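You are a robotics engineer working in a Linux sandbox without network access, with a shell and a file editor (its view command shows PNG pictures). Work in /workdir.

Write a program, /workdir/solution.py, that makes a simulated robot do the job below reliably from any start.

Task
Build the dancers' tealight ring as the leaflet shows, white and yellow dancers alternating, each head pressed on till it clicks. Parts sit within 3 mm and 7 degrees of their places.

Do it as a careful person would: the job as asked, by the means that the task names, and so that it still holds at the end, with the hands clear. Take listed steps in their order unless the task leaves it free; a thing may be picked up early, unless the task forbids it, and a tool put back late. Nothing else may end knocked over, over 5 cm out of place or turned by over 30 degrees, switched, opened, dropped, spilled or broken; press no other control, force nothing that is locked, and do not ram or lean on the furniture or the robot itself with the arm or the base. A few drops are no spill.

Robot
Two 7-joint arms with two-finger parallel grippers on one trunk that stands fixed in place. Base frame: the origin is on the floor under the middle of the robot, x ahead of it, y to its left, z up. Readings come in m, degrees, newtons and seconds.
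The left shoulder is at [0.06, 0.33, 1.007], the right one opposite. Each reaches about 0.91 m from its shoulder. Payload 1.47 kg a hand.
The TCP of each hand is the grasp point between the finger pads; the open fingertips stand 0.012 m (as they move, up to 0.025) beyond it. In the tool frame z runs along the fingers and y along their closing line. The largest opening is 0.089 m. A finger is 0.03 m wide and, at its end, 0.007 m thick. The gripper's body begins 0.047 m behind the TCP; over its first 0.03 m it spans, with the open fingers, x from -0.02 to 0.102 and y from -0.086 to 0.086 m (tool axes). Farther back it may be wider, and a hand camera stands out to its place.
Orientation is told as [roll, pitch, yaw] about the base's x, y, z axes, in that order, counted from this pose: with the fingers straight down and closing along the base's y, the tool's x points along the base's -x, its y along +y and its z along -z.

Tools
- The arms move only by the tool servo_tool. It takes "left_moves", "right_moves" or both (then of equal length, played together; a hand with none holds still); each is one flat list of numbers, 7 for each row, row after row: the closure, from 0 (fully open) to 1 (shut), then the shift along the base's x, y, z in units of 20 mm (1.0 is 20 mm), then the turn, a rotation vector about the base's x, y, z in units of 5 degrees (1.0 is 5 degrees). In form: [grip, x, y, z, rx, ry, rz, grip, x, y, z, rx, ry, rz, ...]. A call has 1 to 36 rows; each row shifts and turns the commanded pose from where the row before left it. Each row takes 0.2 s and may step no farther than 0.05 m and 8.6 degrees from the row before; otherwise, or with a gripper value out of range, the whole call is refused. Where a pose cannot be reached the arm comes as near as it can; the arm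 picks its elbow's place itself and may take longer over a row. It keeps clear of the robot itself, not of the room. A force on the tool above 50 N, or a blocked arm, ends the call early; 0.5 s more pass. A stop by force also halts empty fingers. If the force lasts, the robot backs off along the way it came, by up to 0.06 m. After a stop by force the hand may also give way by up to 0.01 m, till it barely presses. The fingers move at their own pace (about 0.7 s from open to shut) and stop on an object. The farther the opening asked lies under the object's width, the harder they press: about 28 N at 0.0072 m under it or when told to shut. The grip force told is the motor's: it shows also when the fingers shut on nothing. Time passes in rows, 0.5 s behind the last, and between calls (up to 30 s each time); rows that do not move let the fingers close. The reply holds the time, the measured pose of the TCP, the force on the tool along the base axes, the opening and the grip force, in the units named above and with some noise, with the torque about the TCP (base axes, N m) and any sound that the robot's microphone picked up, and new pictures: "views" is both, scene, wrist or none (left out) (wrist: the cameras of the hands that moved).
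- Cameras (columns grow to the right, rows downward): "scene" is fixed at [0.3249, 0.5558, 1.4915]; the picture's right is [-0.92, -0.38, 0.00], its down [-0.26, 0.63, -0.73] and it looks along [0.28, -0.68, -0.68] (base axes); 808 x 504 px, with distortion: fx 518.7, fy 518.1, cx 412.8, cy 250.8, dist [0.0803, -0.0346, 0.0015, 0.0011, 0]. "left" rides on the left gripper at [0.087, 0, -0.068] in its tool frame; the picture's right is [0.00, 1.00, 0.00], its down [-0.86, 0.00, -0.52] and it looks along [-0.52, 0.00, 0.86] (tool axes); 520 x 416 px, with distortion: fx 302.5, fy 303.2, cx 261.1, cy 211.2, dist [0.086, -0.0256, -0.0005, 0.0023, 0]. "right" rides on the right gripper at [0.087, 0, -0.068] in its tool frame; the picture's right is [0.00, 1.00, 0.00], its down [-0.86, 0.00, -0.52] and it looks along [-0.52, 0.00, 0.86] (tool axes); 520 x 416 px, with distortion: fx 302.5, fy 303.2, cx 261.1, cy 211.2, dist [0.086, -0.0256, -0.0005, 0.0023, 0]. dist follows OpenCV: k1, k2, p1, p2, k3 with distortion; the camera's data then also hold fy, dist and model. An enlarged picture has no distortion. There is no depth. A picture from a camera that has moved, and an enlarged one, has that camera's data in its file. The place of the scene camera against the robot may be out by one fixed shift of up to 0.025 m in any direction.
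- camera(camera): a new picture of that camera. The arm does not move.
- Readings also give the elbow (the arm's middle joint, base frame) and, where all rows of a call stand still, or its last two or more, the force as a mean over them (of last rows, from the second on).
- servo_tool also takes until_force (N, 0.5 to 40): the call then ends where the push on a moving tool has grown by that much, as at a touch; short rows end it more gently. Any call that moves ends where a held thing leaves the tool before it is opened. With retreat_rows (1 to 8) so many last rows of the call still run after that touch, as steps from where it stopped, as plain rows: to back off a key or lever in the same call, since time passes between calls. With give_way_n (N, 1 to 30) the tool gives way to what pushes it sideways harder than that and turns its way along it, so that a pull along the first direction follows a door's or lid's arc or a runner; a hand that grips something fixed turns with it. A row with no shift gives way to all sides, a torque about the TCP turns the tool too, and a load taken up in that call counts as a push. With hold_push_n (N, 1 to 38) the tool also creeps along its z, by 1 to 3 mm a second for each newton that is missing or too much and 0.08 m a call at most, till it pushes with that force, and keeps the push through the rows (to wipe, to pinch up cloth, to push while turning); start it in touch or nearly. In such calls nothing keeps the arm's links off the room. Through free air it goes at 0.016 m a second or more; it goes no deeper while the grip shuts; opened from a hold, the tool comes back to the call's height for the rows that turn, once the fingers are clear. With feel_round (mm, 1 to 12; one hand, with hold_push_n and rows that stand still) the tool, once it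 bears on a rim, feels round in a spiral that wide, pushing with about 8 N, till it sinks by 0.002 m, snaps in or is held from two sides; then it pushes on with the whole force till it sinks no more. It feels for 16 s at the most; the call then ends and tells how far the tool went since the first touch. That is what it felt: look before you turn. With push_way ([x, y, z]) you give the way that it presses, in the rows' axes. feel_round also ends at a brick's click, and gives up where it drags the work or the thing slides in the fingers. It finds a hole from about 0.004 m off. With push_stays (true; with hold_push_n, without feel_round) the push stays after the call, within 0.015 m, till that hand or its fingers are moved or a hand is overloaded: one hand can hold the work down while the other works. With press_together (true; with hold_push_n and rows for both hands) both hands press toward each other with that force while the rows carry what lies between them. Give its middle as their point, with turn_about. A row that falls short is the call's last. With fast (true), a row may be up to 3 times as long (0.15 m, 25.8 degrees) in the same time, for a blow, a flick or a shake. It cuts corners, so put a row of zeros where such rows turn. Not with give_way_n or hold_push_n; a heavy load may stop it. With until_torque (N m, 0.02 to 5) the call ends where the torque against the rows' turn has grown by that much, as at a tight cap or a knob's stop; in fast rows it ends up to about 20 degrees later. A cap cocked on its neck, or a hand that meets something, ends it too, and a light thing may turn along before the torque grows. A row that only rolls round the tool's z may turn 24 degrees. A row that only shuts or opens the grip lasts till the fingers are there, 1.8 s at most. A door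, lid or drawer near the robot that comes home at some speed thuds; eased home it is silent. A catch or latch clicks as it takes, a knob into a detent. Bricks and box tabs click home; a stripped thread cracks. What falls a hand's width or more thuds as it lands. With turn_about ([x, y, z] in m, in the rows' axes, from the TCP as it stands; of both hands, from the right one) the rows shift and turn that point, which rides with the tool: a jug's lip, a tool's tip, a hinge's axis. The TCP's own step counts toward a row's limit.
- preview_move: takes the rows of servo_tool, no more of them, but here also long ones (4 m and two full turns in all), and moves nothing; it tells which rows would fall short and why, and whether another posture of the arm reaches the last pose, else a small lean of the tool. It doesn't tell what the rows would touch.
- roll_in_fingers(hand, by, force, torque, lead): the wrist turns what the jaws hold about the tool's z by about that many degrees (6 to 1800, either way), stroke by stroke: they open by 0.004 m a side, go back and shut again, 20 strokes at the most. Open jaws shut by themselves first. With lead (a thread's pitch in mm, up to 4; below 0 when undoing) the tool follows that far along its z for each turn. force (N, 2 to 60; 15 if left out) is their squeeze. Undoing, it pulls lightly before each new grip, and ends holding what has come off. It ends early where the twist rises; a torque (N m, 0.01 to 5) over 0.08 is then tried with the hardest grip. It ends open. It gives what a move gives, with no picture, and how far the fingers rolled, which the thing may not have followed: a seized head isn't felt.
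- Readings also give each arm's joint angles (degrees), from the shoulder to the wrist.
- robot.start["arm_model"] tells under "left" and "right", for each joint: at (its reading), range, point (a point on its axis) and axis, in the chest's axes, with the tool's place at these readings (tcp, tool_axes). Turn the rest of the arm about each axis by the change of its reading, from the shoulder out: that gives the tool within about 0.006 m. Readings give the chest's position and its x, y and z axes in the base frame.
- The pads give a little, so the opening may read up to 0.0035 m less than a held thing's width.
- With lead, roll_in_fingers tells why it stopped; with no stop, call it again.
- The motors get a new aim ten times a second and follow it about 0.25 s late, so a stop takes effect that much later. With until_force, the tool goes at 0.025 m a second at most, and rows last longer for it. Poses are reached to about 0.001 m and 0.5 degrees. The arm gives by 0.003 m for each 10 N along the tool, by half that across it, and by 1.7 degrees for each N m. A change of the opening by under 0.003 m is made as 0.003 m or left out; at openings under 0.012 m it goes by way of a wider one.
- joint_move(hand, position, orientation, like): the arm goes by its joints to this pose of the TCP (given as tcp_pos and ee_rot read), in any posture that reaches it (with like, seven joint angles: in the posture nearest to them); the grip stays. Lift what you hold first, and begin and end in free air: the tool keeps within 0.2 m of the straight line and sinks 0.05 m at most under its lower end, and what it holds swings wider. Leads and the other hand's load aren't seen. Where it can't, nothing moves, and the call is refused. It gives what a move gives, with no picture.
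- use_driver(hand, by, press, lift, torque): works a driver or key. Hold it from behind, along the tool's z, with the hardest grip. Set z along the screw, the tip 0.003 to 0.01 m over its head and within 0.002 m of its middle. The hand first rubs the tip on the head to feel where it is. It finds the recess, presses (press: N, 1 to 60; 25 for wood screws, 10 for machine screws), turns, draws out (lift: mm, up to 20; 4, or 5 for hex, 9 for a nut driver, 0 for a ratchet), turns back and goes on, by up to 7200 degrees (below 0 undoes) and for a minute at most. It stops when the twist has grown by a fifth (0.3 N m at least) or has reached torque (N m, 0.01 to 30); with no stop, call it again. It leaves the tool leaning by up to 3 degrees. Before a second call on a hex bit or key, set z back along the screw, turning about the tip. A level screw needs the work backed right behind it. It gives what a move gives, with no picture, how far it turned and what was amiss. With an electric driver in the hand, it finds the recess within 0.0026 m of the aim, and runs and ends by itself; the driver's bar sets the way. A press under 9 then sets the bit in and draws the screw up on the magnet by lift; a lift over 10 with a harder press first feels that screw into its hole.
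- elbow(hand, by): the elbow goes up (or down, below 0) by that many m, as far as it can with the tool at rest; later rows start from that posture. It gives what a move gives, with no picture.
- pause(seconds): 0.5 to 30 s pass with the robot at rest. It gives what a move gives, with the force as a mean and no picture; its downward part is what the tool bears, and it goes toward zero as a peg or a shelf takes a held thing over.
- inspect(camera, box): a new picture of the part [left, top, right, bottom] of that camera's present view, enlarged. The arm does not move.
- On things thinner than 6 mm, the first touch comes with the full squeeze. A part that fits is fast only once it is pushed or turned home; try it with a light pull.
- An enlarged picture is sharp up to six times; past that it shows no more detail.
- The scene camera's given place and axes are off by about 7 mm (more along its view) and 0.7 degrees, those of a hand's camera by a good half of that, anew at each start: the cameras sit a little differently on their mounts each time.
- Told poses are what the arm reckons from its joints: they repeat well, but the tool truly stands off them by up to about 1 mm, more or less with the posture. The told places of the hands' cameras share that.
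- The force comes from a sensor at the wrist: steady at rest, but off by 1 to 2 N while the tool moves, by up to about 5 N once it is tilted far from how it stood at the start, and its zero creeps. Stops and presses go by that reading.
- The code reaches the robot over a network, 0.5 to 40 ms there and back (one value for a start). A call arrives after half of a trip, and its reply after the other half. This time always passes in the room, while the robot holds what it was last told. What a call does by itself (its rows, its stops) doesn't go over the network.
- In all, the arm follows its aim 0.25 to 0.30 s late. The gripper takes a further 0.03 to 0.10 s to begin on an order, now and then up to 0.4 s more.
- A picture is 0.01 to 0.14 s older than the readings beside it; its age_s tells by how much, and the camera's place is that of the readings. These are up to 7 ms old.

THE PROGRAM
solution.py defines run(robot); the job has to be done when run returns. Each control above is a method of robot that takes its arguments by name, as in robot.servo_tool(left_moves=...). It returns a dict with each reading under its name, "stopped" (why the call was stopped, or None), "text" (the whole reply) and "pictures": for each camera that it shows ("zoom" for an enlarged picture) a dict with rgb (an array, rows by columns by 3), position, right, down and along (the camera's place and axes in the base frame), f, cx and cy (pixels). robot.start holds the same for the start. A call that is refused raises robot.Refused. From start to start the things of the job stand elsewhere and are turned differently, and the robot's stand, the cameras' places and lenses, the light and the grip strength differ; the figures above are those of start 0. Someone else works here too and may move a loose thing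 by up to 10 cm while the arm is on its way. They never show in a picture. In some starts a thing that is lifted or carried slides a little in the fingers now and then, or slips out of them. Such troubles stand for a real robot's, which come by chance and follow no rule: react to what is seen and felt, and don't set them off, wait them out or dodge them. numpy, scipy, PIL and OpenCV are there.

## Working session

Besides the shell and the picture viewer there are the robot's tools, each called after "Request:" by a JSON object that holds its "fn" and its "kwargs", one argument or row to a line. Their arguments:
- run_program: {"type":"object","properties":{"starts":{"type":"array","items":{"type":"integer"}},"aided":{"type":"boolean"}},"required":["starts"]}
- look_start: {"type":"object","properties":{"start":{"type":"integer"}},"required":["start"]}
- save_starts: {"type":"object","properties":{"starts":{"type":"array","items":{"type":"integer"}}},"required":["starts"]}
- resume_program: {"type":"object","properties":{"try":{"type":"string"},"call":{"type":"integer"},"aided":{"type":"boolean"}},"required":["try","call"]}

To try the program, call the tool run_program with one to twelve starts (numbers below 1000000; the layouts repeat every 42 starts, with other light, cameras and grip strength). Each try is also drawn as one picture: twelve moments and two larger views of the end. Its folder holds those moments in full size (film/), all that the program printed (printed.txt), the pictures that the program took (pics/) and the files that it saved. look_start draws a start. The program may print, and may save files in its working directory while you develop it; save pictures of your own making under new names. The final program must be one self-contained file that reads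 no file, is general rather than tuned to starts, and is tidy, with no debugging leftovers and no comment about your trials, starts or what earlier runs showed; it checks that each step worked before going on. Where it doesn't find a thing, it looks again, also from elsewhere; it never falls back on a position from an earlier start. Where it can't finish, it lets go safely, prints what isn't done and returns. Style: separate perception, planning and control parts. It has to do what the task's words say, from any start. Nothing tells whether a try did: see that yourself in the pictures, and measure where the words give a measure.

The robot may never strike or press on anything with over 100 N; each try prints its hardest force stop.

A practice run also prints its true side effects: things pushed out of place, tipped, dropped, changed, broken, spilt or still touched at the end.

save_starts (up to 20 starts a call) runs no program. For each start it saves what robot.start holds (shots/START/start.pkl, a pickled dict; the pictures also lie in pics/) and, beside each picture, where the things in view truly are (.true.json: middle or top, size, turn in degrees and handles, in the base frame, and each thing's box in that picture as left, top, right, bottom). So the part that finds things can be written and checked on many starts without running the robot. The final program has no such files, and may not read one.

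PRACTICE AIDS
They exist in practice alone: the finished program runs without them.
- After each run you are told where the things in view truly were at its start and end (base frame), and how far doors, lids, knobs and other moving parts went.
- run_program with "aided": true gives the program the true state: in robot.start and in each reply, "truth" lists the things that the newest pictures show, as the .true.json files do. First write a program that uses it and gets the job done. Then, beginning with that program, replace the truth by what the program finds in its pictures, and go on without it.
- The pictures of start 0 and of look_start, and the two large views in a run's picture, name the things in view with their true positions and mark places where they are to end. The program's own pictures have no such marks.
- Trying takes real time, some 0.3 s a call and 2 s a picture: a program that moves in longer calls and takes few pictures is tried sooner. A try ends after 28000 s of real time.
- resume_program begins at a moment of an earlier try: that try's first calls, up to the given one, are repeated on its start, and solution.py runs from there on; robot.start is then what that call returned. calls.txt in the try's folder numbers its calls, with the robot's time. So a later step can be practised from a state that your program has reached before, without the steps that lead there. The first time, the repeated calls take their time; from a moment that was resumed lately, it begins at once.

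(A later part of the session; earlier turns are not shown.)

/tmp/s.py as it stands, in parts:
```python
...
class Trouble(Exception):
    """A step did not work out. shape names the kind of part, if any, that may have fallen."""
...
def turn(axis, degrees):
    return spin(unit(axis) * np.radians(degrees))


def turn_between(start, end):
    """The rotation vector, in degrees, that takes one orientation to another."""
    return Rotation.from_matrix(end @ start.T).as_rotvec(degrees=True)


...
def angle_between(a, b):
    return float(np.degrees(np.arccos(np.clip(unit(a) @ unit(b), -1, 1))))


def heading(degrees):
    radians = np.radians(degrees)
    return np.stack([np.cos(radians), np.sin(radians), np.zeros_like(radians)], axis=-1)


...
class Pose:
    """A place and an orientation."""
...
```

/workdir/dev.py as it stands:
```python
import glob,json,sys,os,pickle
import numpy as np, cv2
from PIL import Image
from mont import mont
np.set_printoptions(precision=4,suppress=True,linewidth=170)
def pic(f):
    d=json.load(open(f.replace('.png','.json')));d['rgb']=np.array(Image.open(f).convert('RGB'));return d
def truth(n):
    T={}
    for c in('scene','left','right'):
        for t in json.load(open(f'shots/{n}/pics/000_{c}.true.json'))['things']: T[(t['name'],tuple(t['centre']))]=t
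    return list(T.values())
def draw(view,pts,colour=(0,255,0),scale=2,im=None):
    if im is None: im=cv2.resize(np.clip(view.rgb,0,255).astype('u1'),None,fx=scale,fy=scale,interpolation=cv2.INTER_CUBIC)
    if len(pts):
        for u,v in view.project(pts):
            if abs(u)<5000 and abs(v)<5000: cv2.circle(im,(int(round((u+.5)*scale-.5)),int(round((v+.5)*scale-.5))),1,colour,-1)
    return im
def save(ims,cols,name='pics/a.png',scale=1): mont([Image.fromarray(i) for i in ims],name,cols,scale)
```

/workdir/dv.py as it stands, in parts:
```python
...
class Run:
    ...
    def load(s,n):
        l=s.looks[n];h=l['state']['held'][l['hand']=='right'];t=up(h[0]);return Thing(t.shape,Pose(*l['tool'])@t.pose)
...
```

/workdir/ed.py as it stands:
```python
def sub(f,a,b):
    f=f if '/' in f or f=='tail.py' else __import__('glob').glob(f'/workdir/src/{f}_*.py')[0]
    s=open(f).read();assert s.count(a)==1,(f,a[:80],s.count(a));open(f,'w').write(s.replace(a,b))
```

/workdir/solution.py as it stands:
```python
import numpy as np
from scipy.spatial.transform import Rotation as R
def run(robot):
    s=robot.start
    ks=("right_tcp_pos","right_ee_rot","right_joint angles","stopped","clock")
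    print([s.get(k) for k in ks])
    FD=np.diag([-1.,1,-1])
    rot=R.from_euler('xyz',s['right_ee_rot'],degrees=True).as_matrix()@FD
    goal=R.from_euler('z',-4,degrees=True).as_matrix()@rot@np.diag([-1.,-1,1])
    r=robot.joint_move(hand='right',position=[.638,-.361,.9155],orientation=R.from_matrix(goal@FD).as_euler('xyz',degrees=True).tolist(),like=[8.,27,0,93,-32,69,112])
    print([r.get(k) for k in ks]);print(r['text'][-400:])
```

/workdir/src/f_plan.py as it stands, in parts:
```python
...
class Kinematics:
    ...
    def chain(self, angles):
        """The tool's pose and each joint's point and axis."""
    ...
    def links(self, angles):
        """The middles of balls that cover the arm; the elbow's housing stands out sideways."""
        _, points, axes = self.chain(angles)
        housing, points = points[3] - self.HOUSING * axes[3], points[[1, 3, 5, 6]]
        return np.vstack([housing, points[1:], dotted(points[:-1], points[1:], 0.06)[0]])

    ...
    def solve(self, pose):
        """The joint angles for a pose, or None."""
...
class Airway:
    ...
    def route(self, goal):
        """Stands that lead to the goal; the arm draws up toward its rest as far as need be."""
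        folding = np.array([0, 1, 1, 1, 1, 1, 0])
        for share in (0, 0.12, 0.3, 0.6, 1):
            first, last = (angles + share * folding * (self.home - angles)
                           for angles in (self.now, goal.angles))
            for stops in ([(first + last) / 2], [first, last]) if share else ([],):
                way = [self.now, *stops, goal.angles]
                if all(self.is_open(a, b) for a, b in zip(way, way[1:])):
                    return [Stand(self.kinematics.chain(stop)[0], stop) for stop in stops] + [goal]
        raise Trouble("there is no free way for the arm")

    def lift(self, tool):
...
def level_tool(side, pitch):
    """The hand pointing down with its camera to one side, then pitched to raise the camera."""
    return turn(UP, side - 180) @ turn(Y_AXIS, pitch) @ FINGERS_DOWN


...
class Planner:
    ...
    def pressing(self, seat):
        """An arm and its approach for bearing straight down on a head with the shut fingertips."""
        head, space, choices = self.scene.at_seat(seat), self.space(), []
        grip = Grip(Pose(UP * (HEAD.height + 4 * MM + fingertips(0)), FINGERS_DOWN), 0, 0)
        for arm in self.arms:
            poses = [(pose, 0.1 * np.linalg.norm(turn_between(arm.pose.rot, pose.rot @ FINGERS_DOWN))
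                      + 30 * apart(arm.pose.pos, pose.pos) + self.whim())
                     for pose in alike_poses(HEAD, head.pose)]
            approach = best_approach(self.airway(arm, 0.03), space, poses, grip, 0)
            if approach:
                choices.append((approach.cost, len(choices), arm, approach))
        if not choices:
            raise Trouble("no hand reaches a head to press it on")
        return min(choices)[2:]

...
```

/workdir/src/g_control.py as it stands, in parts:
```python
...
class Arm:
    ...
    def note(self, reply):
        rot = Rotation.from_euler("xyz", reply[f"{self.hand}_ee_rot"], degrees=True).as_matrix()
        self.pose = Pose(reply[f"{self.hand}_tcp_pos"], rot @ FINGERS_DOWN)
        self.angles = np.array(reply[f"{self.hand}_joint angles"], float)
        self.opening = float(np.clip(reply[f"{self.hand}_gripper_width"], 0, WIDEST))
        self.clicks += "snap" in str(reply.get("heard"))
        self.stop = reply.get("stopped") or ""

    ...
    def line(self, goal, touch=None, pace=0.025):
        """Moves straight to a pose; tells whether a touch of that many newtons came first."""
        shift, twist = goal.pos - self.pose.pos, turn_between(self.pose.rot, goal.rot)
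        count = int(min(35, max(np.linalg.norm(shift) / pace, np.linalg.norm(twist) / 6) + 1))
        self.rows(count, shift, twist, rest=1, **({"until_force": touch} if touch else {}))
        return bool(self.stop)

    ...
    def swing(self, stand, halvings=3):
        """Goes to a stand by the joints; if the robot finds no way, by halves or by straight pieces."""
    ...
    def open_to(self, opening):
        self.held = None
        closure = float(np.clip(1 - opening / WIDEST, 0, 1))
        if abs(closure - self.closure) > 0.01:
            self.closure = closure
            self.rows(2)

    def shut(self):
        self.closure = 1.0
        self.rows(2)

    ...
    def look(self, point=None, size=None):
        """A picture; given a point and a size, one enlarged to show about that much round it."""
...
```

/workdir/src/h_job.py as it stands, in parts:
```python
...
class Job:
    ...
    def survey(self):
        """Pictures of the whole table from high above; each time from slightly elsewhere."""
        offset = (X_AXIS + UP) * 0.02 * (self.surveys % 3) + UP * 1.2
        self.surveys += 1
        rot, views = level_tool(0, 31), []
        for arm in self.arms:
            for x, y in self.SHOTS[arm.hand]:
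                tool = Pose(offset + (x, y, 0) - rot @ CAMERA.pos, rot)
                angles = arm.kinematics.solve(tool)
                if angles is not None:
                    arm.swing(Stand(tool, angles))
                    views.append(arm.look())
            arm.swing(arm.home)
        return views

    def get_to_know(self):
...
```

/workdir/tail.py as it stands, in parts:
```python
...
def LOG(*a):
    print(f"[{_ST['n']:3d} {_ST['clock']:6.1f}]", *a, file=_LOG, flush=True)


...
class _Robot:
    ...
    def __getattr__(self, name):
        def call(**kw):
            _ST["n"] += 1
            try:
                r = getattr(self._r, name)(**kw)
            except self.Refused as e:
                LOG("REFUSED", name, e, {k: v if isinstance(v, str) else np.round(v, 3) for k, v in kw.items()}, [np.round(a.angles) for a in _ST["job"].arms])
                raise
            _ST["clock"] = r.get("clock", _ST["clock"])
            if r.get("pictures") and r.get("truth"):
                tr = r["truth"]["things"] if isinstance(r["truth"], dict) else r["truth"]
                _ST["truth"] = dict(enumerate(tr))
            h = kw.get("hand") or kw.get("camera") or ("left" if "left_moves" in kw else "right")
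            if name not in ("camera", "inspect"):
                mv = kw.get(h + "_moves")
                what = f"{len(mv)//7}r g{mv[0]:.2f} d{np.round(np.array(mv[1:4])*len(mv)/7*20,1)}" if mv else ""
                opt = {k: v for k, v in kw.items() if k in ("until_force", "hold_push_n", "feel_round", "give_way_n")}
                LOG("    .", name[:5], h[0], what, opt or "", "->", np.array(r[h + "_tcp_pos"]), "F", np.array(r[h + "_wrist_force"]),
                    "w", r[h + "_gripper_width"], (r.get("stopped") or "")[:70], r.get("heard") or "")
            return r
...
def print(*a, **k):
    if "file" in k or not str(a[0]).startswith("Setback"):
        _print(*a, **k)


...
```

Request:
{"fn": "resume_program", "kwargs": {
  "try": "027_start134",
  "call": 170
}}

```text
start 134: the program ran to its end; ended at 275 s after 1 calls; force stops 0; side effects: ring shade is still touched; picture: runs/029_start134/film.png
truly, at the start (base frame, m): slotted disc middle [0.537, 0.111, 0.749], turned -101.0 degrees; dancer middle [0.455, 0.434, 0.791], turned -86.0 degrees; dancer middle [0.525, 0.439, 0.791], turned -86.0 degrees; dancer middle [0.595, 0.444, 0.791], turned -86.0 degrees; dancer middle [0.602, 0.355, 0.791], turned -86.0 degrees; dancer middle [0.532, 0.349, 0.791], turned -86.0 degrees; dancer middle [0.462, 0.344, 0.791], turned -86.0 degrees; brass holder middle [0.385, 0.068, 0.752], turned -78.0 degrees; battery tealight middle [0.396, -0.03, 0.763], turned 28.0 degrees; clear tube shade middle [0.632, -0.126, 0.785], turned -91.0 degrees; bead head middle [0.401, 0.189, 0.749], turned 121.0 degrees; bead head middle [0.483, -0.248, 0.749], turned 11.0 degrees; bead head middle [0.37, -0.099, 0.749], turned -147.0 degrees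; bead head middle [0.736, -0.197, 0.749], turned 135.0 degrees; bead head middle [0.532, -0.124, 0.757], turned -91.0 degrees; bead head middle [0.41, -0.21, 0.749], turned -64.0 degrees
truly, at the end (base frame, m): slotted disc middle [0.537, 0.111, 0.749], turned -101.0 degrees; dancer middle [0.455, 0.434, 0.791], turned -86.0 degrees; dancer middle [0.525, 0.439, 0.791], turned -86.0 degrees; dancer middle [0.595, 0.444, 0.791], turned -86.0 degrees; dancer middle [0.602, 0.355, 0.791], turned -86.0 degrees; dancer middle [0.532, 0.349, 0.791], turned -86.0 degrees; dancer middle [0.462, 0.344, 0.791], turned -86.0 degrees; brass holder middle [0.538, 0.111, 0.76], turned -74.0 degrees; battery tealight middle [0.537, 0.112, 0.775], turned 55.0 degrees; clear tube shade middle [0.703, -0.407, 0.885], turned -151.0 degrees; bead head middle [0.401, 0.189, 0.749], turned 121.0 degrees; bead head middle [0.483, -0.248, 0.749], turned 11.0 degrees; bead head middle [0.37, -0.099, 0.749], turned -147.0 degrees; bead head middle [0.755, -0.206, 0.75], turned 82.0 degrees; board of lamp parts middle [0.562, -0.125, 0.744], turned -91.0 degrees
[[0.7412, -0.4369, 0.911], [-0.1, -30.2, -86.4], [1.0, 47.1, -1.1, 62.1, -31.1, 71.9, -83.1], None, 272.4]
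[[0.7118, -0.4022, 0.9141], [0.2, -9.2, -150.7], [-7.5, 51.5, 6.8, 48.2, -10.4, 88.2, -31.1], 'stopped (right hand): the arm was blocked; the commanded pose is now the measured one', 275.0]
ght_grasp_force: 27.9
right_joint angles: [-7.5, 51.5, 6.8, 48.2, -10.4, 88.2, -31.1]
right_elbow: [0.3201, -0.3581, 1.148]
the right forearm leant on something, up to 49 N
chest position: [-0.0002, 0.0003, 1.007]
chest axes: [[1.0, 0.0001, -0.0001], [-0.0001, 1.0, -0.0003], [0.0001, 0.0003, 1.0]]
stops so far: 1
stopped (right hand): the arm was blocked; the commanded pose is now the measured one
```

```bash
cd /workdir && cat > x_tail.py <<'E'

import pickle
def run(robot):
    job=Job(robot);L,A=job.arms
    for a in job.arms: a.swing(a.home)
    rng=np.random.default_rng(0);rec=[]
    K=A.kinematics
    while len(rec)<70:
        rot=turn(heading(rng.uniform(0,360)),rng.choice([0,0,15,30,45]))@level_tool(rng.uniform(-150,150),0)
        pose=Pose((rng.uniform(.40,.62),rng.uniform(-.25,.05),rng.uniform(1.0,1.08)),rot)
        if rng.random()<.3: pose=Pose(A.pose.pos+rng.uniform(-.03,.03,3)*(1,1,0),A.pose.rot@turn(UP,rng.uniform(-180,180)))
        q=K.solve(pose)
        if q is None or K.links(q)[:,1].min()<-.40 or pose.pos[0]>.63: continue
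        t0=robot.pause(seconds=.5)['clock'];q0=A.angles;p0=A.pose
        try:
            r=robot.joint_move(hand='right',position=pose.pos.tolist(),orientation=Rotation.from_matrix(pose.rot@FINGERS_DOWN).as_euler('xyz',degrees=True).tolist(),like=q.tolist())
        except robot.Refused as e:
            print('refused',e);continue
        A.note(r);rec.append((q0,q,A.angles,r['clock']-t0,(p0.pos,p0.rot),(pose.pos,pose.rot),r['text']))
    pickle.dump(rec,open('x.pkl','wb'));print(rec[0][-1][-300:])
E
cat src/[a-z]_*.py x_tail.py > solution.py
```

```text
(no output)
```

Request:
{"fn": "run_program", "kwargs": {
  "starts": [0],
  "aided": true
}}

```text
start 0: the program ran to its end; ended at 284 s after 142 calls; force stops 0; side effects: none; picture: runs/030_start0/film.png
truly, at the start (base frame, m): slotted disc middle [0.687, -0.029, 0.749], turned -83.0 degrees; dancer middle [0.555, 0.28, 0.791], turned -86.0 degrees; dancer middle [0.624, 0.285, 0.791], turned -86.0 degrees; dancer middle [0.694, 0.29, 0.791], turned -86.0 degrees; dancer middle [0.7, 0.2, 0.791], turned -86.0 degrees; dancer middle [0.631, 0.195, 0.791], turned -86.0 degrees; dancer middle [0.561, 0.19, 0.791], turned -86.0 degrees; brass holder middle [0.582, -0.452, 0.752], turned 9.0 degrees; battery tealight middle [0.844, -0.287, 0.763], turned -162.0 degrees; clear tube shade middle [0.672, -0.438, 0.777], turned 91.0 degrees; bead head middle [0.502, -0.212, 0.749], turned 164.0 degrees; bead head middle [0.555, -0.097, 0.749], turned 107.0 degrees; bead head middle [0.509, -0.144, 0.749], turned 168.0 degrees; bead head middle [0.857, -0.383, 0.749], turned -52.0 degrees; bead head middle [0.633, -0.272, 0.757], turned -87.0 degrees; bead head middle [0.498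, -0.29, 0.749], turned 33.0 degrees
truly, at the end (base frame, m): slotted disc middle [0.687, -0.029, 0.749], turned -83.0 degrees; dancer middle [0.555, 0.28, 0.791], turned -86.0 degrees; dancer middle [0.624, 0.285, 0.791], turned -86.0 degrees; dancer middle [0.694, 0.29, 0.791], turned -86.0 degrees; dancer middle [0.7, 0.2, 0.791], turned -86.0 degrees; dancer middle [0.631, 0.195, 0.791], turned -86.0 degrees; dancer middle [0.561, 0.19, 0.791], turned -86.0 degrees; brass holder middle [0.582, -0.452, 0.752], turned 9.0 degrees; battery tealight middle [0.844, -0.287, 0.763], turned -162.0 degrees; clear tube shade middle [0.672, -0.438, 0.777], turned 91.0 degrees; bead head middle [0.502, -0.212, 0.749], turned 164.0 degrees; bead head middle [0.555, -0.097, 0.749], turned 107.0 degrees; bead head middle [0.509, -0.144, 0.749], turned 168.0 degrees; bead head middle [0.857, -0.383, 0.749], turned -52.0 degrees; bead head middle [0.633, -0.272, 0.757], turned -87.0 degrees; bead head middle [0.498, -0.29, 0.749], turned 33.0 degrees
right_torque: [-0.04, 0.0, 0.0]
right_gripper_width: 0.0888
right_grasp_force: 0.0
right_joint angles: [30.7, 34.5, 0.1, 63.7, 0.0, 81.9, 17.7]
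right_elbow: [0.24, -0.2229, 1.2191]
chest position: [-0.0001, 0.0003, 1.0071]
chest axes: [[1.0, 0.0003, 0.0001], [-0.0003, 1.0, 0.0], [-0.0001, 0.0, 1.0]]
```

```bash
cd /workdir && cat > t_a.py <<'E'
from dv import *
rec=pickle.load(open('runs/030_start0/x.pkl','rb'))
rows=[]
for q0,q,q1,dt,p0,p1,txt in rec:
    dq=q1-q0;rot=np.linalg.norm(turn_between(p0[1],p1[1]))
    rows.append((np.abs(dq).max(),dt,np.abs(dq).argmax()+1,np.round(dq).astype(int),round(rot),round(np.linalg.norm(p0[0]-p1[0]),3),np.abs(q1-q).max().round(1)))
for r in sorted(rows,key=lambda r:r[0]): print(f"{r[0]:6.1f} dt {r[1]:.2f} rate {r[0]/(r[1]-.5):.0f} j{r[2]} {r[3]} rot {r[4]} d {r[5]} off {r[6]}")
E
python t_a.py | sed 's/  */ /g'
```

```text
 4.8 dt 0.80 rate 16 j7 [ 0 2 0 -3 0 1 -5] rot 5 d 0.013 off 1.8
 8.2 dt 1.00 rate 16 j4 [ 1 7 1 -8 -1 0 -4] rot 7 d 0.037 off 1.6
 8.8 dt 1.70 rate 7 j7 [ 1 -4 -1 5 0 -2 9] rot 10 d 0.016 off 2.5
 9.4 dt 1.00 rate 19 j7 [ 0 -5 -1 6 0 -2 9] rot 9 d 0.024 off 0.2
 18.3 dt 1.30 rate 23 j7 [ 9 14 1 -13 15 0 -18] rot 30 d 0.178 off 0.5
 20.0 dt 1.20 rate 29 j7 [ 5 -8 0 7 0 -3 20] rot 15 d 0.059 off 2.1
 22.8 dt 1.20 rate 33 j7 [-2 3 0 -5 0 2 23] rot 25 d 0.026 off 0.6
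 26.7 dt 1.40 rate 30 j7 [ 0 17 3 -19 0 3 27] rot 24 d 0.089 off 2.1
 27.1 dt 1.30 rate 34 j7 [ 0 -1 -1 2 0 0 -27] rot 26 d 0.009 off 3.6
 29.6 dt 2.20 rate 17 j4 [ 27 18 4 -30 -4 26 -24] rot 59 d 0.294 off 0.3
 32.8 dt 1.40 rate 36 j5 [ -7 -17 -2 28 33 -16 -27] rot 30 d 0.044 off 0.4
 33.0 dt 1.40 rate 37 j7 [ 4 0 -3 -1 0 0 33] rot 32 d 0.017 off 0.2
 37.8 dt 1.50 rate 38 j7 [ -6 27 -3 -23 1 -3 38] rot 47 d 0.154 off 2.9
 38.2 dt 1.50 rate 38 j7 [ -2 1 4 -1 -1 0 -38] rot 40 d 0.015 off 2.8
 38.7 dt 2.40 rate 20 j7 [ -4 4 6 -6 -2 2 -39] rot 39 d 0.017 off 5.2
 41.5 dt 1.60 rate 38 j4 [ -3 27 -3 -42 37 12 -35] rot 59 d 0.152 off 0.8
 44.1 dt 1.70 rate 37 j7 [-2 5 0 -7 -1 3 44] rot 46 d 0.028 off 1.8
 44.3 dt 1.70 rate 37 j2 [ 29 44 1 -37 0 -8 17] rot 13 d 0.367 off 0.2
 45.9 dt 1.70 rate 38 j7 [ 12 16 5 -32 -16 32 -46] rot 63 d 0.085 off 2.1
 47.1 dt 1.70 rate 39 j6 [-27 -5 -4 -2 46 47 -38] rot 59 d 0.197 off 4.2
 47.8 dt 1.70 rate 40 j7 [ 6 -6 -3 13 -30 -14 -48] rot 64 d 0.116 off 0.3
 48.8 dt 1.70 rate 41 j5 [-26 0 0 10 49 -8 29] rot 84 d 0.062 off 0.4
 53.6 dt 1.80 rate 41 j7 [ 10 -11 6 21 52 -39 -54] rot 54 d 0.192 off 2.7
 56.6 dt 1.90 rate 40 j7 [ 6 8 -2 -20 6 -2 -57] rot 61 d 0.126 off 2.8
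 59.2 dt 2.70 rate 27 j7 [-33 -20 -7 31 14 -38 59] rot 104 d 0.314 off 4.5
 63.5 dt 2.00 rate 42 j6 [-11 8 -5 -28 -55 64 25] rot 57 d 0.23 off 2.8
 66.0 dt 2.10 rate 41 j7 [-19 -16 5 10 38 -10 -66] rot 66 d 0.073 off 3.8
 69.5 dt 2.20 rate 41 j7 [ -6 -27 -4 39 -7 -42 70] rot 83 d 0.114 off 1.7
 70.7 dt 2.10 rate 44 j7 [-13 -15 -2 20 0 -5 -71] rot 55 d 0.16 off 2.9
 71.8 dt 2.20 rate 42 j7 [ 16 13 -6 -20 18 6 72] rot 75 d 0.156 off 0.5
 77.3 dt 3.10 rate 30 j7 [ -2 -7 2 10 -20 20 -77] rot 82 d 0.161 off 1.3
 83.5 dt 2.40 rate 44 j7 [ 17 18 8 -19 -53 -28 -84] rot 143 d 0.157 off 10.8
 83.7 dt 2.40 rate 44 j7 [-15 -16 -2 24 32 -7 84] rot 113 d 0.088 off 2.4
 94.2 dt 2.60 rate 45 j7 [ -3 10 -3 -15 33 -10 94] rot 103 d 0.141 off 1.4
 101.5 dt 2.80 rate 44 j7 [ -2 11 8 -11 -31 -10 -102] rot 122 d 0.105 off 2.4
 103.5 dt 2.80 rate 45 j7 [ 0 16 -6 -23 15 29 -104] rot 98 d 0.034 off 4.5
 104.5 dt 2.80 rate 45 j7 [ 12 -3 -4 8 -12 -12 104] rot 96 d 0.037 off 0.7
 105.7 dt 2.90 rate 44 j7 [ 15 15 2 -12 -16 39 -106] rot 127 d 0.118 off 4.2
 109.9 dt 2.90 rate 46 j7 [ 0 -4 1 7 0 -2 -110] rot 110 d 0.018 off 0.2
 119.0 dt 3.10 rate 46 j7 [ 3 1 0 -1 0 0 119] rot 116 d 0.025 off 1.8
 119.8 dt 3.10 rate 46 j7 [ -14 -9 4 10 -3 -31 -120] rot 113 d 0.147 off 2.7
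 124.6 dt 3.20 rate 46 j7 [ 13 -21 -4 26 -14 -8 -125] rot 135 d 0.102 off 0.7
 125.6 dt 3.20 rate 47 j7 [ 22 -19 7 27 -16 -12 -126] rot 160 d 0.201 off 1.4
 128.8 dt 3.30 rate 46 j7 [ 1 -4 3 4 2 -3 129] rot 127 d 0.032 off 2.7
 128.9 dt 3.30 rate 46 j7 [ 11 27 -11 -50 5 53 -129] rot 128 d 0.008 off 0.6
 138.5 dt 3.50 rate 46 j7 [ -6 -28 0 27 31 8 -138] rot 129 d 0.184 off 3.2
 140.9 dt 3.50 rate 47 j7 [ -7 -19 -11 37 18 -17 141] rot 164 d 0.14 off 6.0
 145.3 dt 3.60 rate 47 j7 [ 2 -2 0 2 0 -1 145] rot 144 d 0.019 off 0.5
 153.3 dt 3.80 rate 46 j7 [-26 28 -1 -34 16 9 153] rot 174 d 0.215 off 1.0
 155.7 dt 3.80 rate 47 j7 [ -1 3 1 -4 -1 1 -156] rot 156 d 0.015 off 2.8
 156.1 dt 3.80 rate 47 j7 [ -17 37 -4 -42 2 31 -156] rot 136 d 0.193 off 1.1
 163.8 dt 4.00 rate 47 j7 [ -11 -3 6 5 -32 9 -164] rot 170 d 0.174 off 4.5
 164.8 dt 4.00 rate 47 j7 [ 9 -34 4 37 6 -17 165] rot 155 d 0.186 off 3.5
 168.9 dt 4.10 rate 47 j7 [ 1 -6 -1 8 0 -2 169] rot 169 d 0.032 off 4.2
 169.5 dt 4.10 rate 47 j7 [ -7 3 7 -3 1 0 170] rot 170 d 0.017 off 8.3
 171.4 dt 4.10 rate 48 j7 [ 25 16 10 -15 -31 3 171] rot 128 d 0.182 off 10.4
 172.4 dt 4.20 rate 47 j7 [ 5 0 -6 0 2 0 172] rot 173 d 0.002 off 1.7
 177.5 dt 4.20 rate 48 j7 [ 4 3 -1 -4 -3 0 178] rot 173 d 0.028 off 10.8
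 198.8 dt 4.60 rate 48 j7 [ 12 14 5 -18 -31 37 -199] rot 146 d 0.119 off 3.1
 199.1 dt 4.70 rate 47 j7 [ 5 2 -5 -3 2 1 199] rot 161 d 0.018 off 1.5
 200.8 dt 4.70 rate 48 j7 [ -9 -28 -2 38 11 -60 201] rot 149 d 0.173 off 1.5
 203.1 dt 4.80 rate 47 j7 [ -2 -1 1 1 1 0 -203] rot 158 d 0.008 off 12.1
 206.9 dt 4.80 rate 48 j7 [ -4 -3 4 5 -2 -2 -207] rot 154 d 0.019 off 3.3
 210.0 dt 4.90 rate 48 j7 [-12 -21 -5 34 1 -13 210] rot 133 d 0.185 off 5.2
 210.7 dt 4.80 rate 49 j7 [ 5 4 10 10 -31 -34 211] rot 176 d 0.135 off 6.7
 215.3 dt 5.00 rate 48 j7 [ -14 -25 0 17 15 14 -215] rot 165 d 0.178 off 0.5
 223.1 dt 5.10 rate 49 j7 [ 28 12 3 -12 -56 -14 223] rot 161 d 0.114 off 1.0
 256.3 dt 5.70 rate 49 j7 [ -13 -11 3 20 0 -9 -256] rot 114 d 0.11 off 1.0
 292.2 dt 6.50 rate 49 j7 [ 12 -1 -8 1 -1 1 -292] rot 64 d 0.024 off 0.4
 302.9 dt 6.70 rate 49 j7 [ 18 -20 -6 13 -30 13 303] rot 83 d 0.147 off 3.8
```

```bash
cd /workdir && cat > x_tail.py <<'E'

import pickle
def run(robot):
    old=pickle.load(open('/workdir/runs/027_start134/rec.pkl','rb'))['start']
    class Rb:
        start=dict(old);Refused=robot.Refused
    job=Job(Rb);L,A=job.arms;A.robot=robot;A.note(robot.start)
    rng=np.random.default_rng(0);rec=[]
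    K=A.kinematics
    while len(rec)<50:
        rot=turn(heading(rng.uniform(0,360)),rng.choice([0,0,15,30,45]))@level_tool(rng.uniform(-150,150),0)
        pose=Pose((rng.uniform(.40,.60),rng.uniform(-.15,.1),rng.uniform(1.0,1.08)),rot)
        if rng.random()<.4: pose=Pose(A.pose.pos+rng.uniform(-.03,.03,3)*(1,1,0),A.pose.rot@turn(UP,rng.uniform(-180,180)))
        q=K.solve(pose)
        if q is None or K.links(q)[:,1].min()<-.36 or pose.pos[0]>.61: continue
        t0=robot.pause(seconds=.5)['clock'];q0=A.angles;p0=A.pose
        try:
            r=robot.joint_move(hand='right',position=pose.pos.tolist(),orientation=Rotation.from_matrix(pose.rot@FINGERS_DOWN).as_euler('xyz',degrees=True).tolist(),like=q.tolist())
        except robot.Refused as e:
            print('refused',e);continue
        A.note(r);rec.append((q0,q,A.angles,r['clock']-t0,(p0.pos,p0.rot),(pose.pos,pose.rot),r['text']))
    pickle.dump(rec,open('x.pkl','wb'));print(rec[-1][-1][-300:])
E
cat src/[a-z]_*.py x_tail.py > solution.py
```

```text
(no output)
```

Request:
{"fn": "resume_program", "kwargs": {
  "try": "027_start134",
  "call": 173
}}

```text
start 134: the program ran to its end; ended at 488 s after 102 calls; force stops 0; side effects: none; picture: runs/031_start134/film.png
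truly, at the start (base frame, m): slotted disc middle [0.537, 0.111, 0.749], turned -101.0 degrees; dancer middle [0.455, 0.434, 0.791], turned -86.0 degrees; dancer middle [0.525, 0.439, 0.791], turned -86.0 degrees; dancer middle [0.595, 0.444, 0.791], turned -86.0 degrees; dancer middle [0.602, 0.355, 0.791], turned -86.0 degrees; dancer middle [0.532, 0.349, 0.791], turned -86.0 degrees; dancer middle [0.462, 0.344, 0.791], turned -86.0 degrees; brass holder middle [0.385, 0.068, 0.752], turned -78.0 degrees; battery tealight middle [0.396, -0.03, 0.763], turned 28.0 degrees; clear tube shade middle [0.632, -0.126, 0.785], turned -91.0 degrees; bead head middle [0.401, 0.189, 0.749], turned 121.0 degrees; bead head middle [0.483, -0.248, 0.749], turned 11.0 degrees; bead head middle [0.37, -0.099, 0.749], turned -147.0 degrees; bead head middle [0.736, -0.197, 0.749], turned 135.0 degrees; bead head middle [0.532, -0.124, 0.757], turned -91.0 degrees; bead head middle [0.41, -0.21, 0.749], turned -64.0 degrees
truly, at the end (base frame, m): slotted disc middle [0.537, 0.111, 0.749], turned -101.0 degrees; dancer middle [0.455, 0.434, 0.791], turned -86.0 degrees; dancer middle [0.525, 0.439, 0.791], turned -86.0 degrees; dancer middle [0.595, 0.444, 0.791], turned -86.0 degrees; dancer middle [0.602, 0.355, 0.791], turned -86.0 degrees; dancer middle [0.532, 0.349, 0.791], turned -86.0 degrees; dancer middle [0.462, 0.344, 0.791], turned -86.0 degrees; brass holder middle [0.538, 0.111, 0.76], turned -74.0 degrees; battery tealight middle [0.537, 0.112, 0.775], turned 55.0 degrees; bead head middle [0.37, -0.099, 0.749], turned -147.0 degrees; bead head middle [0.755, -0.206, 0.75], turned 82.0 degrees; board of lamp parts middle [0.562, -0.125, 0.744], turned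 -91.0 degrees; tealight ring leaflet middle [0.804, 0.122, 0.873], turned -91.0 degrees
refused it found no way there; nothing moved
ght_torque: [-0.09, 0.1, -0.12]
right_gripper_width: 0.0
right_grasp_force: 20.0
right_joint angles: [42.4, 32.1, 2.9, 62.3, -38.1, 113.3, -61.4]
right_elbow: [0.2059, -0.193, 1.227]
chest position: [-0.0002, 0.0, 1.007]
chest axes: [[1.0, 0.0, 0.0], [0.0, 1.0, 0.0], [0.0, 0.0, 1.0]]
stops so far: 1
```

```bash
cd /workdir && cat > t_a.py <<'E'
from dv import *
import re
rec=pickle.load(open('runs/031_start134/x.pkl','rb'))
for q0,q,q1,dt,p0,p1,txt in rec:
    dq=q1-q0;rot=np.linalg.norm(turn_between(p0[1],p1[1]));m=np.abs(dq).max()
    w=re.search(r'right_gripper_width: (\S+)',txt).group(1);st=[l[:60] for l in txt.splitlines() if 'stopped' in l or 'leant' in l]
    print(f"w{w} {m:6.1f} dt {dt:.2f} extra {dt-m/50-.7:.2f} {np.round(dq).astype(int)} rot {rot:.0f} tilts {angle_between(p0[1][:,2],-UP):.0f} {angle_between(p1[1][:,2],-UP):.0f} off {np.abs(q1-q).max():.0f}",st or '')
E
python t_a.py | sed 's/  */ /g' | head -40
```

```text
w0.0749 201.6 dt 4.70 extra -0.03 [ 5 -13 4 8 -6 19 -202] rot 149 tilts 15 15 off 6 
w0.0749 187.2 dt 5.20 extra 0.76 [-13 32 -7 -36 17 2 187] rot 151 tilts 15 0 off 1 
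w0.0749 85.8 dt 2.70 extra 0.28 [-16 -20 2 33 30 -15 86] rot 113 tilts 0 30 off 0 
w0.0749 56.8 dt 1.80 extra -0.04 [ 3 9 -2 -12 0 3 57] rot 54 tilts 30 30 off 2 
w0.0749 63.5 dt 2.00 extra 0.03 [ 20 -20 0 29 -64 -16 1] rot 70 tilts 30 30 off 2 
w0.0749 257.2 dt 5.70 extra -0.14 [ -11 0 8 -7 31 17 -257] rot 123 tilts 30 0 off 6 
w0.0749 40.4 dt 1.50 extra -0.01 [ 6 29 -4 -39 4 40 14] rot 33 tilts 0 30 off 2 
w0.0749 199.3 dt 4.60 extra -0.09 [ 4 3 -4 -6 2 2 199] rot 161 tilts 30 30 off 2 
w0.0749 74.3 dt 2.20 extra 0.01 [-12 -12 3 15 -6 -33 -74] rot 70 tilts 30 0 off 1 
w0.0749 33.7 dt 1.40 extra 0.03 [ -8 -20 0 34 32 -23 -27] rot 31 tilts 0 30 off 1 
w0.0749 8.9 dt 0.90 extra 0.02 [ 0 7 1 -9 -1 1 -5] rot 7 tilts 30 30 off 2 
w0.0749 156.5 dt 3.80 extra -0.03 [ 0 3 -1 -4 0 1 -156] rot 156 tilts 30 30 off 2 
w0.0749 304.3 dt 6.70 extra -0.09 [ 18 -14 -7 6 -30 19 304] rot 83 tilts 30 0 off 5 
w0.0749 227.7 dt 5.20 extra -0.05 [ -14 3 9 3 -1 -7 -228] rot 137 tilts 0 0 off 4 
w0.0749 118.6 dt 3.10 extra 0.03 [ 7 2 -4 -2 0 0 119] rot 116 tilts 0 0 off 0 
w0.0749 110.7 dt 2.90 extra -0.01 [ 12 22 2 -24 -12 45 -111] rot 127 tilts 0 45 off 2 
w0.0749 99.0 dt 2.60 extra -0.08 [ 2 -1 -2 2 1 -1 99] rot 99 tilts 45 45 off 0 
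w0.0749 116.6 dt 3.00 extra -0.03 [ 0 -2 2 2 1 0 -117] rot 120 tilts 45 45 off 3 
w0.0749 169.9 dt 4.00 extra -0.10 [ -5 -21 0 25 10 -48 170] rot 174 tilts 45 0 off 2 
w0.0749 34.5 dt 1.30 extra -0.09 [ 0 -2 3 2 0 0 -34] rot 38 tilts 0 0 off 6 
w0.0749 47.5 dt 1.60 extra -0.05 [ 0 -7 0 8 1 -1 47] rot 48 tilts 0 0 off 6 
w0.0749 120.1 dt 3.10 extra -0.00 [ -1 14 -3 -20 0 6 -120] rot 116 tilts 0 0 off 2 
w0.0749 158.3 dt 3.80 extra -0.07 [ -7 -6 -9 3 1 3 158] rot 174 tilts 0 0 off 6 
w0.0749 263.8 dt 5.90 extra -0.08 [ -9 8 9 -8 12 -8 -264] rot 100 tilts 0 15 off 3 
w0.0749 26.6 dt 1.30 extra 0.07 [ 1 8 -1 -11 0 3 -27] rot 28 tilts 15 15 off 3 
w0.0749 91.6 dt 2.60 extra 0.07 [ 15 -16 -3 45 17 -65 92] rot 104 tilts 15 45 off 0 
w0.0749 128.5 dt 3.20 extra -0.07 [ -3 4 1 -23 -29 62 128] rot 110 tilts 45 0 off 0 
w0.0749 148.3 dt 3.60 extra -0.07 [ -2 -12 5 8 13 -6 -148] rot 147 tilts 0 15 off 5 
w0.0749 134.3 dt 3.30 extra -0.09 [ 6 21 -7 -14 -17 -28 134] rot 126 tilts 15 30 off 2 
w0.0749 145.3 dt 3.50 extra -0.11 [ -13 -6 2 -7 4 43 -145] rot 134 tilts 30 0 off 0 
w0.0749 142.2 dt 3.70 extra 0.16 [ 8 -16 -3 26 16 -9 142] rot 142 tilts 0 15 off 3 
w0.0749 83.4 dt 2.40 extra 0.03 [ 4 28 4 -39 -16 10 -83] rot 97 tilts 15 0 off 1 
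w0.0749 162.4 dt 3.90 extra -0.05 [ 3 -9 -2 14 1 -5 162] rot 162 tilts 0 0 off 1 
w0.0749 23.9 dt 1.30 extra 0.12 [ -3 17 0 -20 -21 24 22] rot 39 tilts 0 30 off 1 
w0.0749 61.5 dt 2.00 extra 0.07 [-18 -22 5 21 35 -19 -62] rot 65 tilts 30 15 off 4 
w0.0749 113.3 dt 2.90 extra -0.07 [ -6 -7 4 9 0 -1 -113] rot 111 tilts 15 15 off 8 
w0.0749 129.9 dt 3.40 extra 0.10 [ 4 -1 0 1 0 -1 130] rot 127 tilts 15 15 off 8 
w0.0749 65.3 dt 2.00 extra -0.01 [ 11 3 -2 9 -23 -42 -65] rot 91 tilts 15 30 off 5 
w0.0749 202.8 dt 4.80 extra 0.04 [ 0 -1 0 2 1 0 -203] rot 158 tilts 30 30 off 5 
w0.0749 174.9 dt 4.10 extra -0.10 [ 10 4 -8 -5 0 1 175] rot 173 tilts 30 30 off 3 
```

```bash
cd /workdir && cat > x_tail.py <<'E'

import pickle
def run(robot):
    old=pickle.load(open('/workdir/runs/027_start134/rec.pkl','rb'))['start']
    class Rb:
        start=dict(old);Refused=robot.Refused
    job=Job(Rb);L,A=job.arms;A.robot=robot;A.note(robot.start);K=A.kinematics
    def go(q,tag):
        pose=K.chain(q)[0]
        t0=robot.pause(seconds=.5)['clock'];q0=A.angles
        try:
            r=robot.joint_move(hand='right',position=pose.pos.tolist(),orientation=Rotation.from_matrix(pose.rot@FINGERS_DOWN).as_euler('xyz',degrees=True).tolist(),like=q.tolist())
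        except robot.Refused as e:
            print(tag,'refused',e);return
        A.note(r);m=np.abs(A.angles-q0).max()
        print(tag,np.round(q0),'->',np.round(A.angles),'want',np.round(q),'extra',round(r['clock']-t0-m/50-.7,2),r['stopped'],[l for l in r['text'].splitlines() if 'lean' in l])
    a=A.angles.copy();b=np.array([8.,27,0,93,-32,69,112]);s=np.array([25.,0,0,0,0,0,0])
    go((a+b)/2,'half');go(b,'rest');go((a+b)/2,'half back');go(a,'back')
    go(a+s*.6,'aside');go(b+s*.6,'full aside');go(a+s*.6,'full aside back')
    go(a+s*.2,'aside');go(b+s*.2,'full aside');go(a+s*.2,'full aside back')
    go(a,'back');go(a+.85*(b-a),'.85');go(a,'back')
E
cat src/[a-z]_*.py x_tail.py > solution.py
```

```text
(no output)
```

Request:
{"fn": "resume_program", "kwargs": {
  "try": "027_start134",
  "call": 170
}}

```text
start 134: the program ran to its end; ended at 328 s after 26 calls; force stops 0; side effects: ring shade is still touched; picture: runs/032_start134/film.png
truly, at the start (base frame, m): slotted disc middle [0.537, 0.111, 0.749], turned -101.0 degrees; dancer middle [0.455, 0.434, 0.791], turned -86.0 degrees; dancer middle [0.525, 0.439, 0.791], turned -86.0 degrees; dancer middle [0.595, 0.444, 0.791], turned -86.0 degrees; dancer middle [0.602, 0.355, 0.791], turned -86.0 degrees; dancer middle [0.532, 0.349, 0.791], turned -86.0 degrees; dancer middle [0.462, 0.344, 0.791], turned -86.0 degrees; brass holder middle [0.385, 0.068, 0.752], turned -78.0 degrees; battery tealight middle [0.396, -0.03, 0.763], turned 28.0 degrees; clear tube shade middle [0.632, -0.126, 0.785], turned -91.0 degrees; bead head middle [0.401, 0.189, 0.749], turned 121.0 degrees; bead head middle [0.483, -0.248, 0.749], turned 11.0 degrees; bead head middle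 [0.37, -0.099, 0.749], turned -147.0 degrees; bead head middle [0.736, -0.197, 0.749], turned 135.0 degrees; bead head middle [0.532, -0.124, 0.757], turned -91.0 degrees; bead head middle [0.41, -0.21, 0.749], turned -64.0 degrees
truly, at the end (base frame, m): slotted disc middle [0.537, 0.111, 0.749], turned -101.0 degrees; dancer middle [0.455, 0.434, 0.791], turned -86.0 degrees; dancer middle [0.525, 0.439, 0.791], turned -86.0 degrees; dancer middle [0.595, 0.444, 0.791], turned -86.0 degrees; dancer middle [0.602, 0.355, 0.791], turned -86.0 degrees; dancer middle [0.532, 0.349, 0.791], turned -86.0 degrees; dancer middle [0.462, 0.344, 0.791], turned -86.0 degrees; brass holder middle [0.538, 0.111, 0.76], turned -74.0 degrees; battery tealight middle [0.537, 0.112, 0.775], turned 55.0 degrees; clear tube shade middle [0.742, -0.456, 0.885], turned -86.0 degrees; bead head middle [0.37, -0.099, 0.749], turned -147.0 degrees; bead head middle [0.755, -0.206, 0.75], turned 82.0 degrees; board of lamp parts middle [0.562, -0.125, 0.744], turned -91.0 degrees
half [  1.  47.  -1.  62. -31.  72. -83.] -> [  6.  37.  -3.  77. -30.  70.  14.] want [  4.  37.  -1.  78. -32.  70.  14.] extra -0.03 None []
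rest [  6.  37.  -3.  77. -30.  70.  14.] -> [  9.  27.  -2.  93. -31.  69. 111.] want [  8.  27.   0.  93. -32.  69. 112.] extra 0.74 None []
half back [  9.  27.  -2.  93. -31.  69. 111.] -> [  4.  37.   1.  78. -33.  71.  15.] want [  4.  37.  -1.  78. -32.  70.  14.] extra 0.08 None []
back [  4.  37.   1.  78. -33.  71.  15.] -> [  1.  47.  -1.  62. -31.  72. -83.] want [  1.  47.  -1.  62. -31.  72. -83.] extra -0.06 None []
aside [  1.  47.  -1.  62. -31.  72. -83.] -> [ 16.  47.  -1.  63. -31.  72. -83.] want [ 16.  47.  -1.  62. -31.  72. -83.] extra 0.8 None []
full aside [ 16.  47.  -1.  63. -31.  72. -83.] -> [ 22.  27.   1.  94. -32.  69. 112.] want [ 23.  27.   0.  93. -32.  69. 112.] extra 0.89 None []
full aside back [ 22.  27.   1.  94. -32.  69. 112.] -> [ 15.  47.   1.  62. -32.  72. -82.] want [ 16.  47.  -1.  62. -31.  72. -83.] extra 0.21 None []
aside [ 15.  47.   1.  62. -32.  72. -82.] -> [  6.  47.  -2.  62. -30.  72. -84.] want [  6.  47.  -1.  62. -31.  72. -83.] extra 0.03 None []
full aside [  6.  47.  -2.  62. -30.  72. -84.] -> [ 14.  27.  -1.  93. -32.  69. 112.] want [ 13.  27.   0.  93. -32.  69. 112.] extra 0.1 None []
full aside back [ 14.  27.  -1.  93. -32.  69. 112.] -> [  6.  47.  -0.  62. -32.  72. -83.] want [  6.  47.  -1.  62. -31.  72. -83.] extra 0.12 None []
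back [  6.  47.  -0.  62. -32.  72. -83.] -> [  1.  47.  -1.  62. -31.  72. -84.] want [  1.  47.  -1.  62. -31.  72. -83.] extra 0.01 None []
.85 [  1.  47.  -1.  62. -31.  72. -84.] -> [  9.  30.  -2.  88. -31.  69.  82.] want [  7.  30.  -0.  88. -32.  69.  83.] extra -0.01 None []
back [  9.  30.  -2.  88. -31.  69.  82.] -> [  1.  47.  -0.  62. -32.  72. -83.] want [  1.  47.  -1.  62. -31.  72. -83.] extra 0.0 None []
```

```bash
cd /workdir && cat > e2.py <<'E'
from ed import sub
sub('f','''                    return [Stand(self.kinematics.chain(stop)[0], stop) for stop in stops] + [goal]
        raise Trouble("there is no free way for the arm")
''','''                    return [stand for a, b in zip(way, way[1:]) for stand in self.stages(a, b)]
        raise Trouble("there is no free way for the arm")

    def stages(self, start, end):
        """The stands along a way; close together for a slanting hand, so that the robot keeps to it."""
        slant = max(angle_between(self.kinematics.chain(angles)[0].axis, -UP) for angles in (start, end))
        count = int(np.abs(end - start).max() / 70) + 1 if slant > 20 else 1
        return [Stand(self.kinematics.chain(stop)[0], stop) for stop in np.linspace(start, end, count + 1)[1:]]
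''')
sub('h','''        """Pictures of the whole table from high above; each time from slightly elsewhere."""''',
'''        """Pictures of the whole table from high above; each time from slightly elsewhere.

        The fingers are shut meanwhile: open, they would hide one spot from two views at once.
        """''')
sub('h','''        for arm in self.arms:
            for x, y in self.SHOTS[arm.hand]:''','''        for arm in self.arms:
            arm.shut()
            for x, y in self.SHOTS[arm.hand]:''')
sub('h','''                    views.append(arm.look())
            arm.swing(arm.home)
''','''                    views.append(arm.look())
            arm.swing(arm.home)
            arm.open_to(WIDEST)
''')
sub('tail.py','''            if name not in ("camera", "inspect"):
''','''            for line in r.get("text", "").splitlines():
                if ":" not in line and line.strip():
                    LOG("!!!! TEXT", line[:200], [np.round(r[x + "_joint angles"]) for x in ("left", "right")])
            if name not in ("camera", "inspect"):
''')
E
python e2.py; grep -n "WIDEST *=" src/*.py; grep -n "def __init__" -A32 src/c_view.py | sed -n '/class\|picture/,$p' | head -90
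```

```text
src/b_shapes.py:347:WIDEST = 0.0888
18-class View:
19-    """One picture with its lens, and the hand that took it."""
20-
21:    def __init__(self, picture, eye, tool, opening):
22-        axes = np.array([picture[name] for name in ("right", "down", "along")], float).T
23-        told = Pose(picture["position"], Rotation.from_matrix(axes).as_matrix())
24-        self.eye, self.tool, self.on_tool = eye, tool, tool.inverse() @ told
25-        self.rgb = np.asarray(picture["rgb"], np.float32)
26-        self.focal = np.array([picture["f"], picture.get("fy", picture["f"])])
27-        self.centre = np.array([picture["cx"], picture["cy"]])
28-        self.bend = np.array(picture.get("dist", np.zeros(5)), float)
29-        self.fields, self.others = {}, []
30-        self.free = np.ones(self.rgb.shape[:2], np.uint8)
31-        for low, high in finger_boxes(opening):
32-            self.cover(self.tool.to_world(box_skin(low - MM, high + MM, 0.02)))
33-
34-    @property
35-    def pose(self):
36-        return self.tool @ self.on_tool @ self.eye.mount
37-
38-    def cover(self, points):
39-        """Rules out the part of the picture that a convex body hides."""
40-        local = self.pose.to_local(points)
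41-        local = local[local[:, 2] > 15 * MM]
42-        if len(local) > 2:
43-            hull = cv2.convexHull(np.rint(self.pixels(local)).astype(np.int32))
44-            cv2.fillConvexPoly(self.free, hull, 0)
45-            cv2.polylines(self.free, [hull], True, 0, 2 + int(2 * MM * self.scale(points.mean(axis=0))))
46-
47-    def behind(self, clouds):
48-        view = copy.copy(self)
49-        view.free = self.free.copy()
50-        for cloud in clouds:
51-            view.cover(cloud)
52-        return view
53-
```

```bash
cd /workdir && ls && wc -l src/*.py && cat build.sh dbuild.sh && ls runs | tail -20
```

```text
build.sh
cases.pkl
cases.py
cover.py
cover2.py
dbuild.sh
dev.py
dv.py
e1.py
e2.py
ed.py
endv.py
exp1.py
exp2.py
exp3.py
exp4.py
geo.py
hd.pkl
hd.py
kin.py
lg.sh
lib0.py
lib1.py
lint.py
ll.sh
mont.py
o1.txt
o2.txt
p1.py
pics
proto.py
reg.py
restock.py
runs
short.sh
shots
sm.sh
solution.py
src
src_bak_017
src_bak_018
src_bak_023
src_bak_025
src_bak_027
start0
t1.py
t10.py
t2.py
t3.py
t4.py
t5.py
t6.py
t7.py
t8.py
t9.py
t_101.py
t_134.py
t_90.py
t_a.py
t_b.py
t_cal.py
t_close.py
t_col.py
t_edge.py
t_far.py
t_hand.py
t_pl.py
t_ring.py
t_un.py
tail.py
tr.sh
v2.py
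v3.py
v4.py
v5.py
v6.py
x.py
x_tail.py
   117 src/a_base.py
   385 src/b_shapes.py
   310 src/c_view.py
   196 src/d_survey.py
    94 src/d_tumble.py
   198 src/e_scene.py
   633 src/f_plan.py
   164 src/g_control.py
   481 src/h_job.py
  2578 total
cd /workdir; cat src/[a-z]_*.py > ${1:-solution.py}
# dbuild.sh [stop_at] [try call]
cd /workdir; cat src/[a-z]_*.py tail.py > solution.py
echo "MAX_SETBACKS = ${MS:-4}" >> solution.py; echo "STOP_AT = ${1:-None}" >> solution.py
if [ -n "$2" ]; then echo "RESUME = ('$2', $3)" >> solution.py; else echo "RESUME = None" >> solution.py; fi
echo "DROPS, SEED, TILT = ${DROPS:-[]}, ${SEED:-0}, ${TILT:-15}" >> solution.py
python lint.py solution.py
026_start23
026_start24
026_start25
026_start26
026_start27
026_start28
026_start29
027_start101
027_start103
027_start128
027_start129
027_start130
027_start131
027_start133
027_start134
028_start134
029_start134
030_start0
031_start134
032_start134
```

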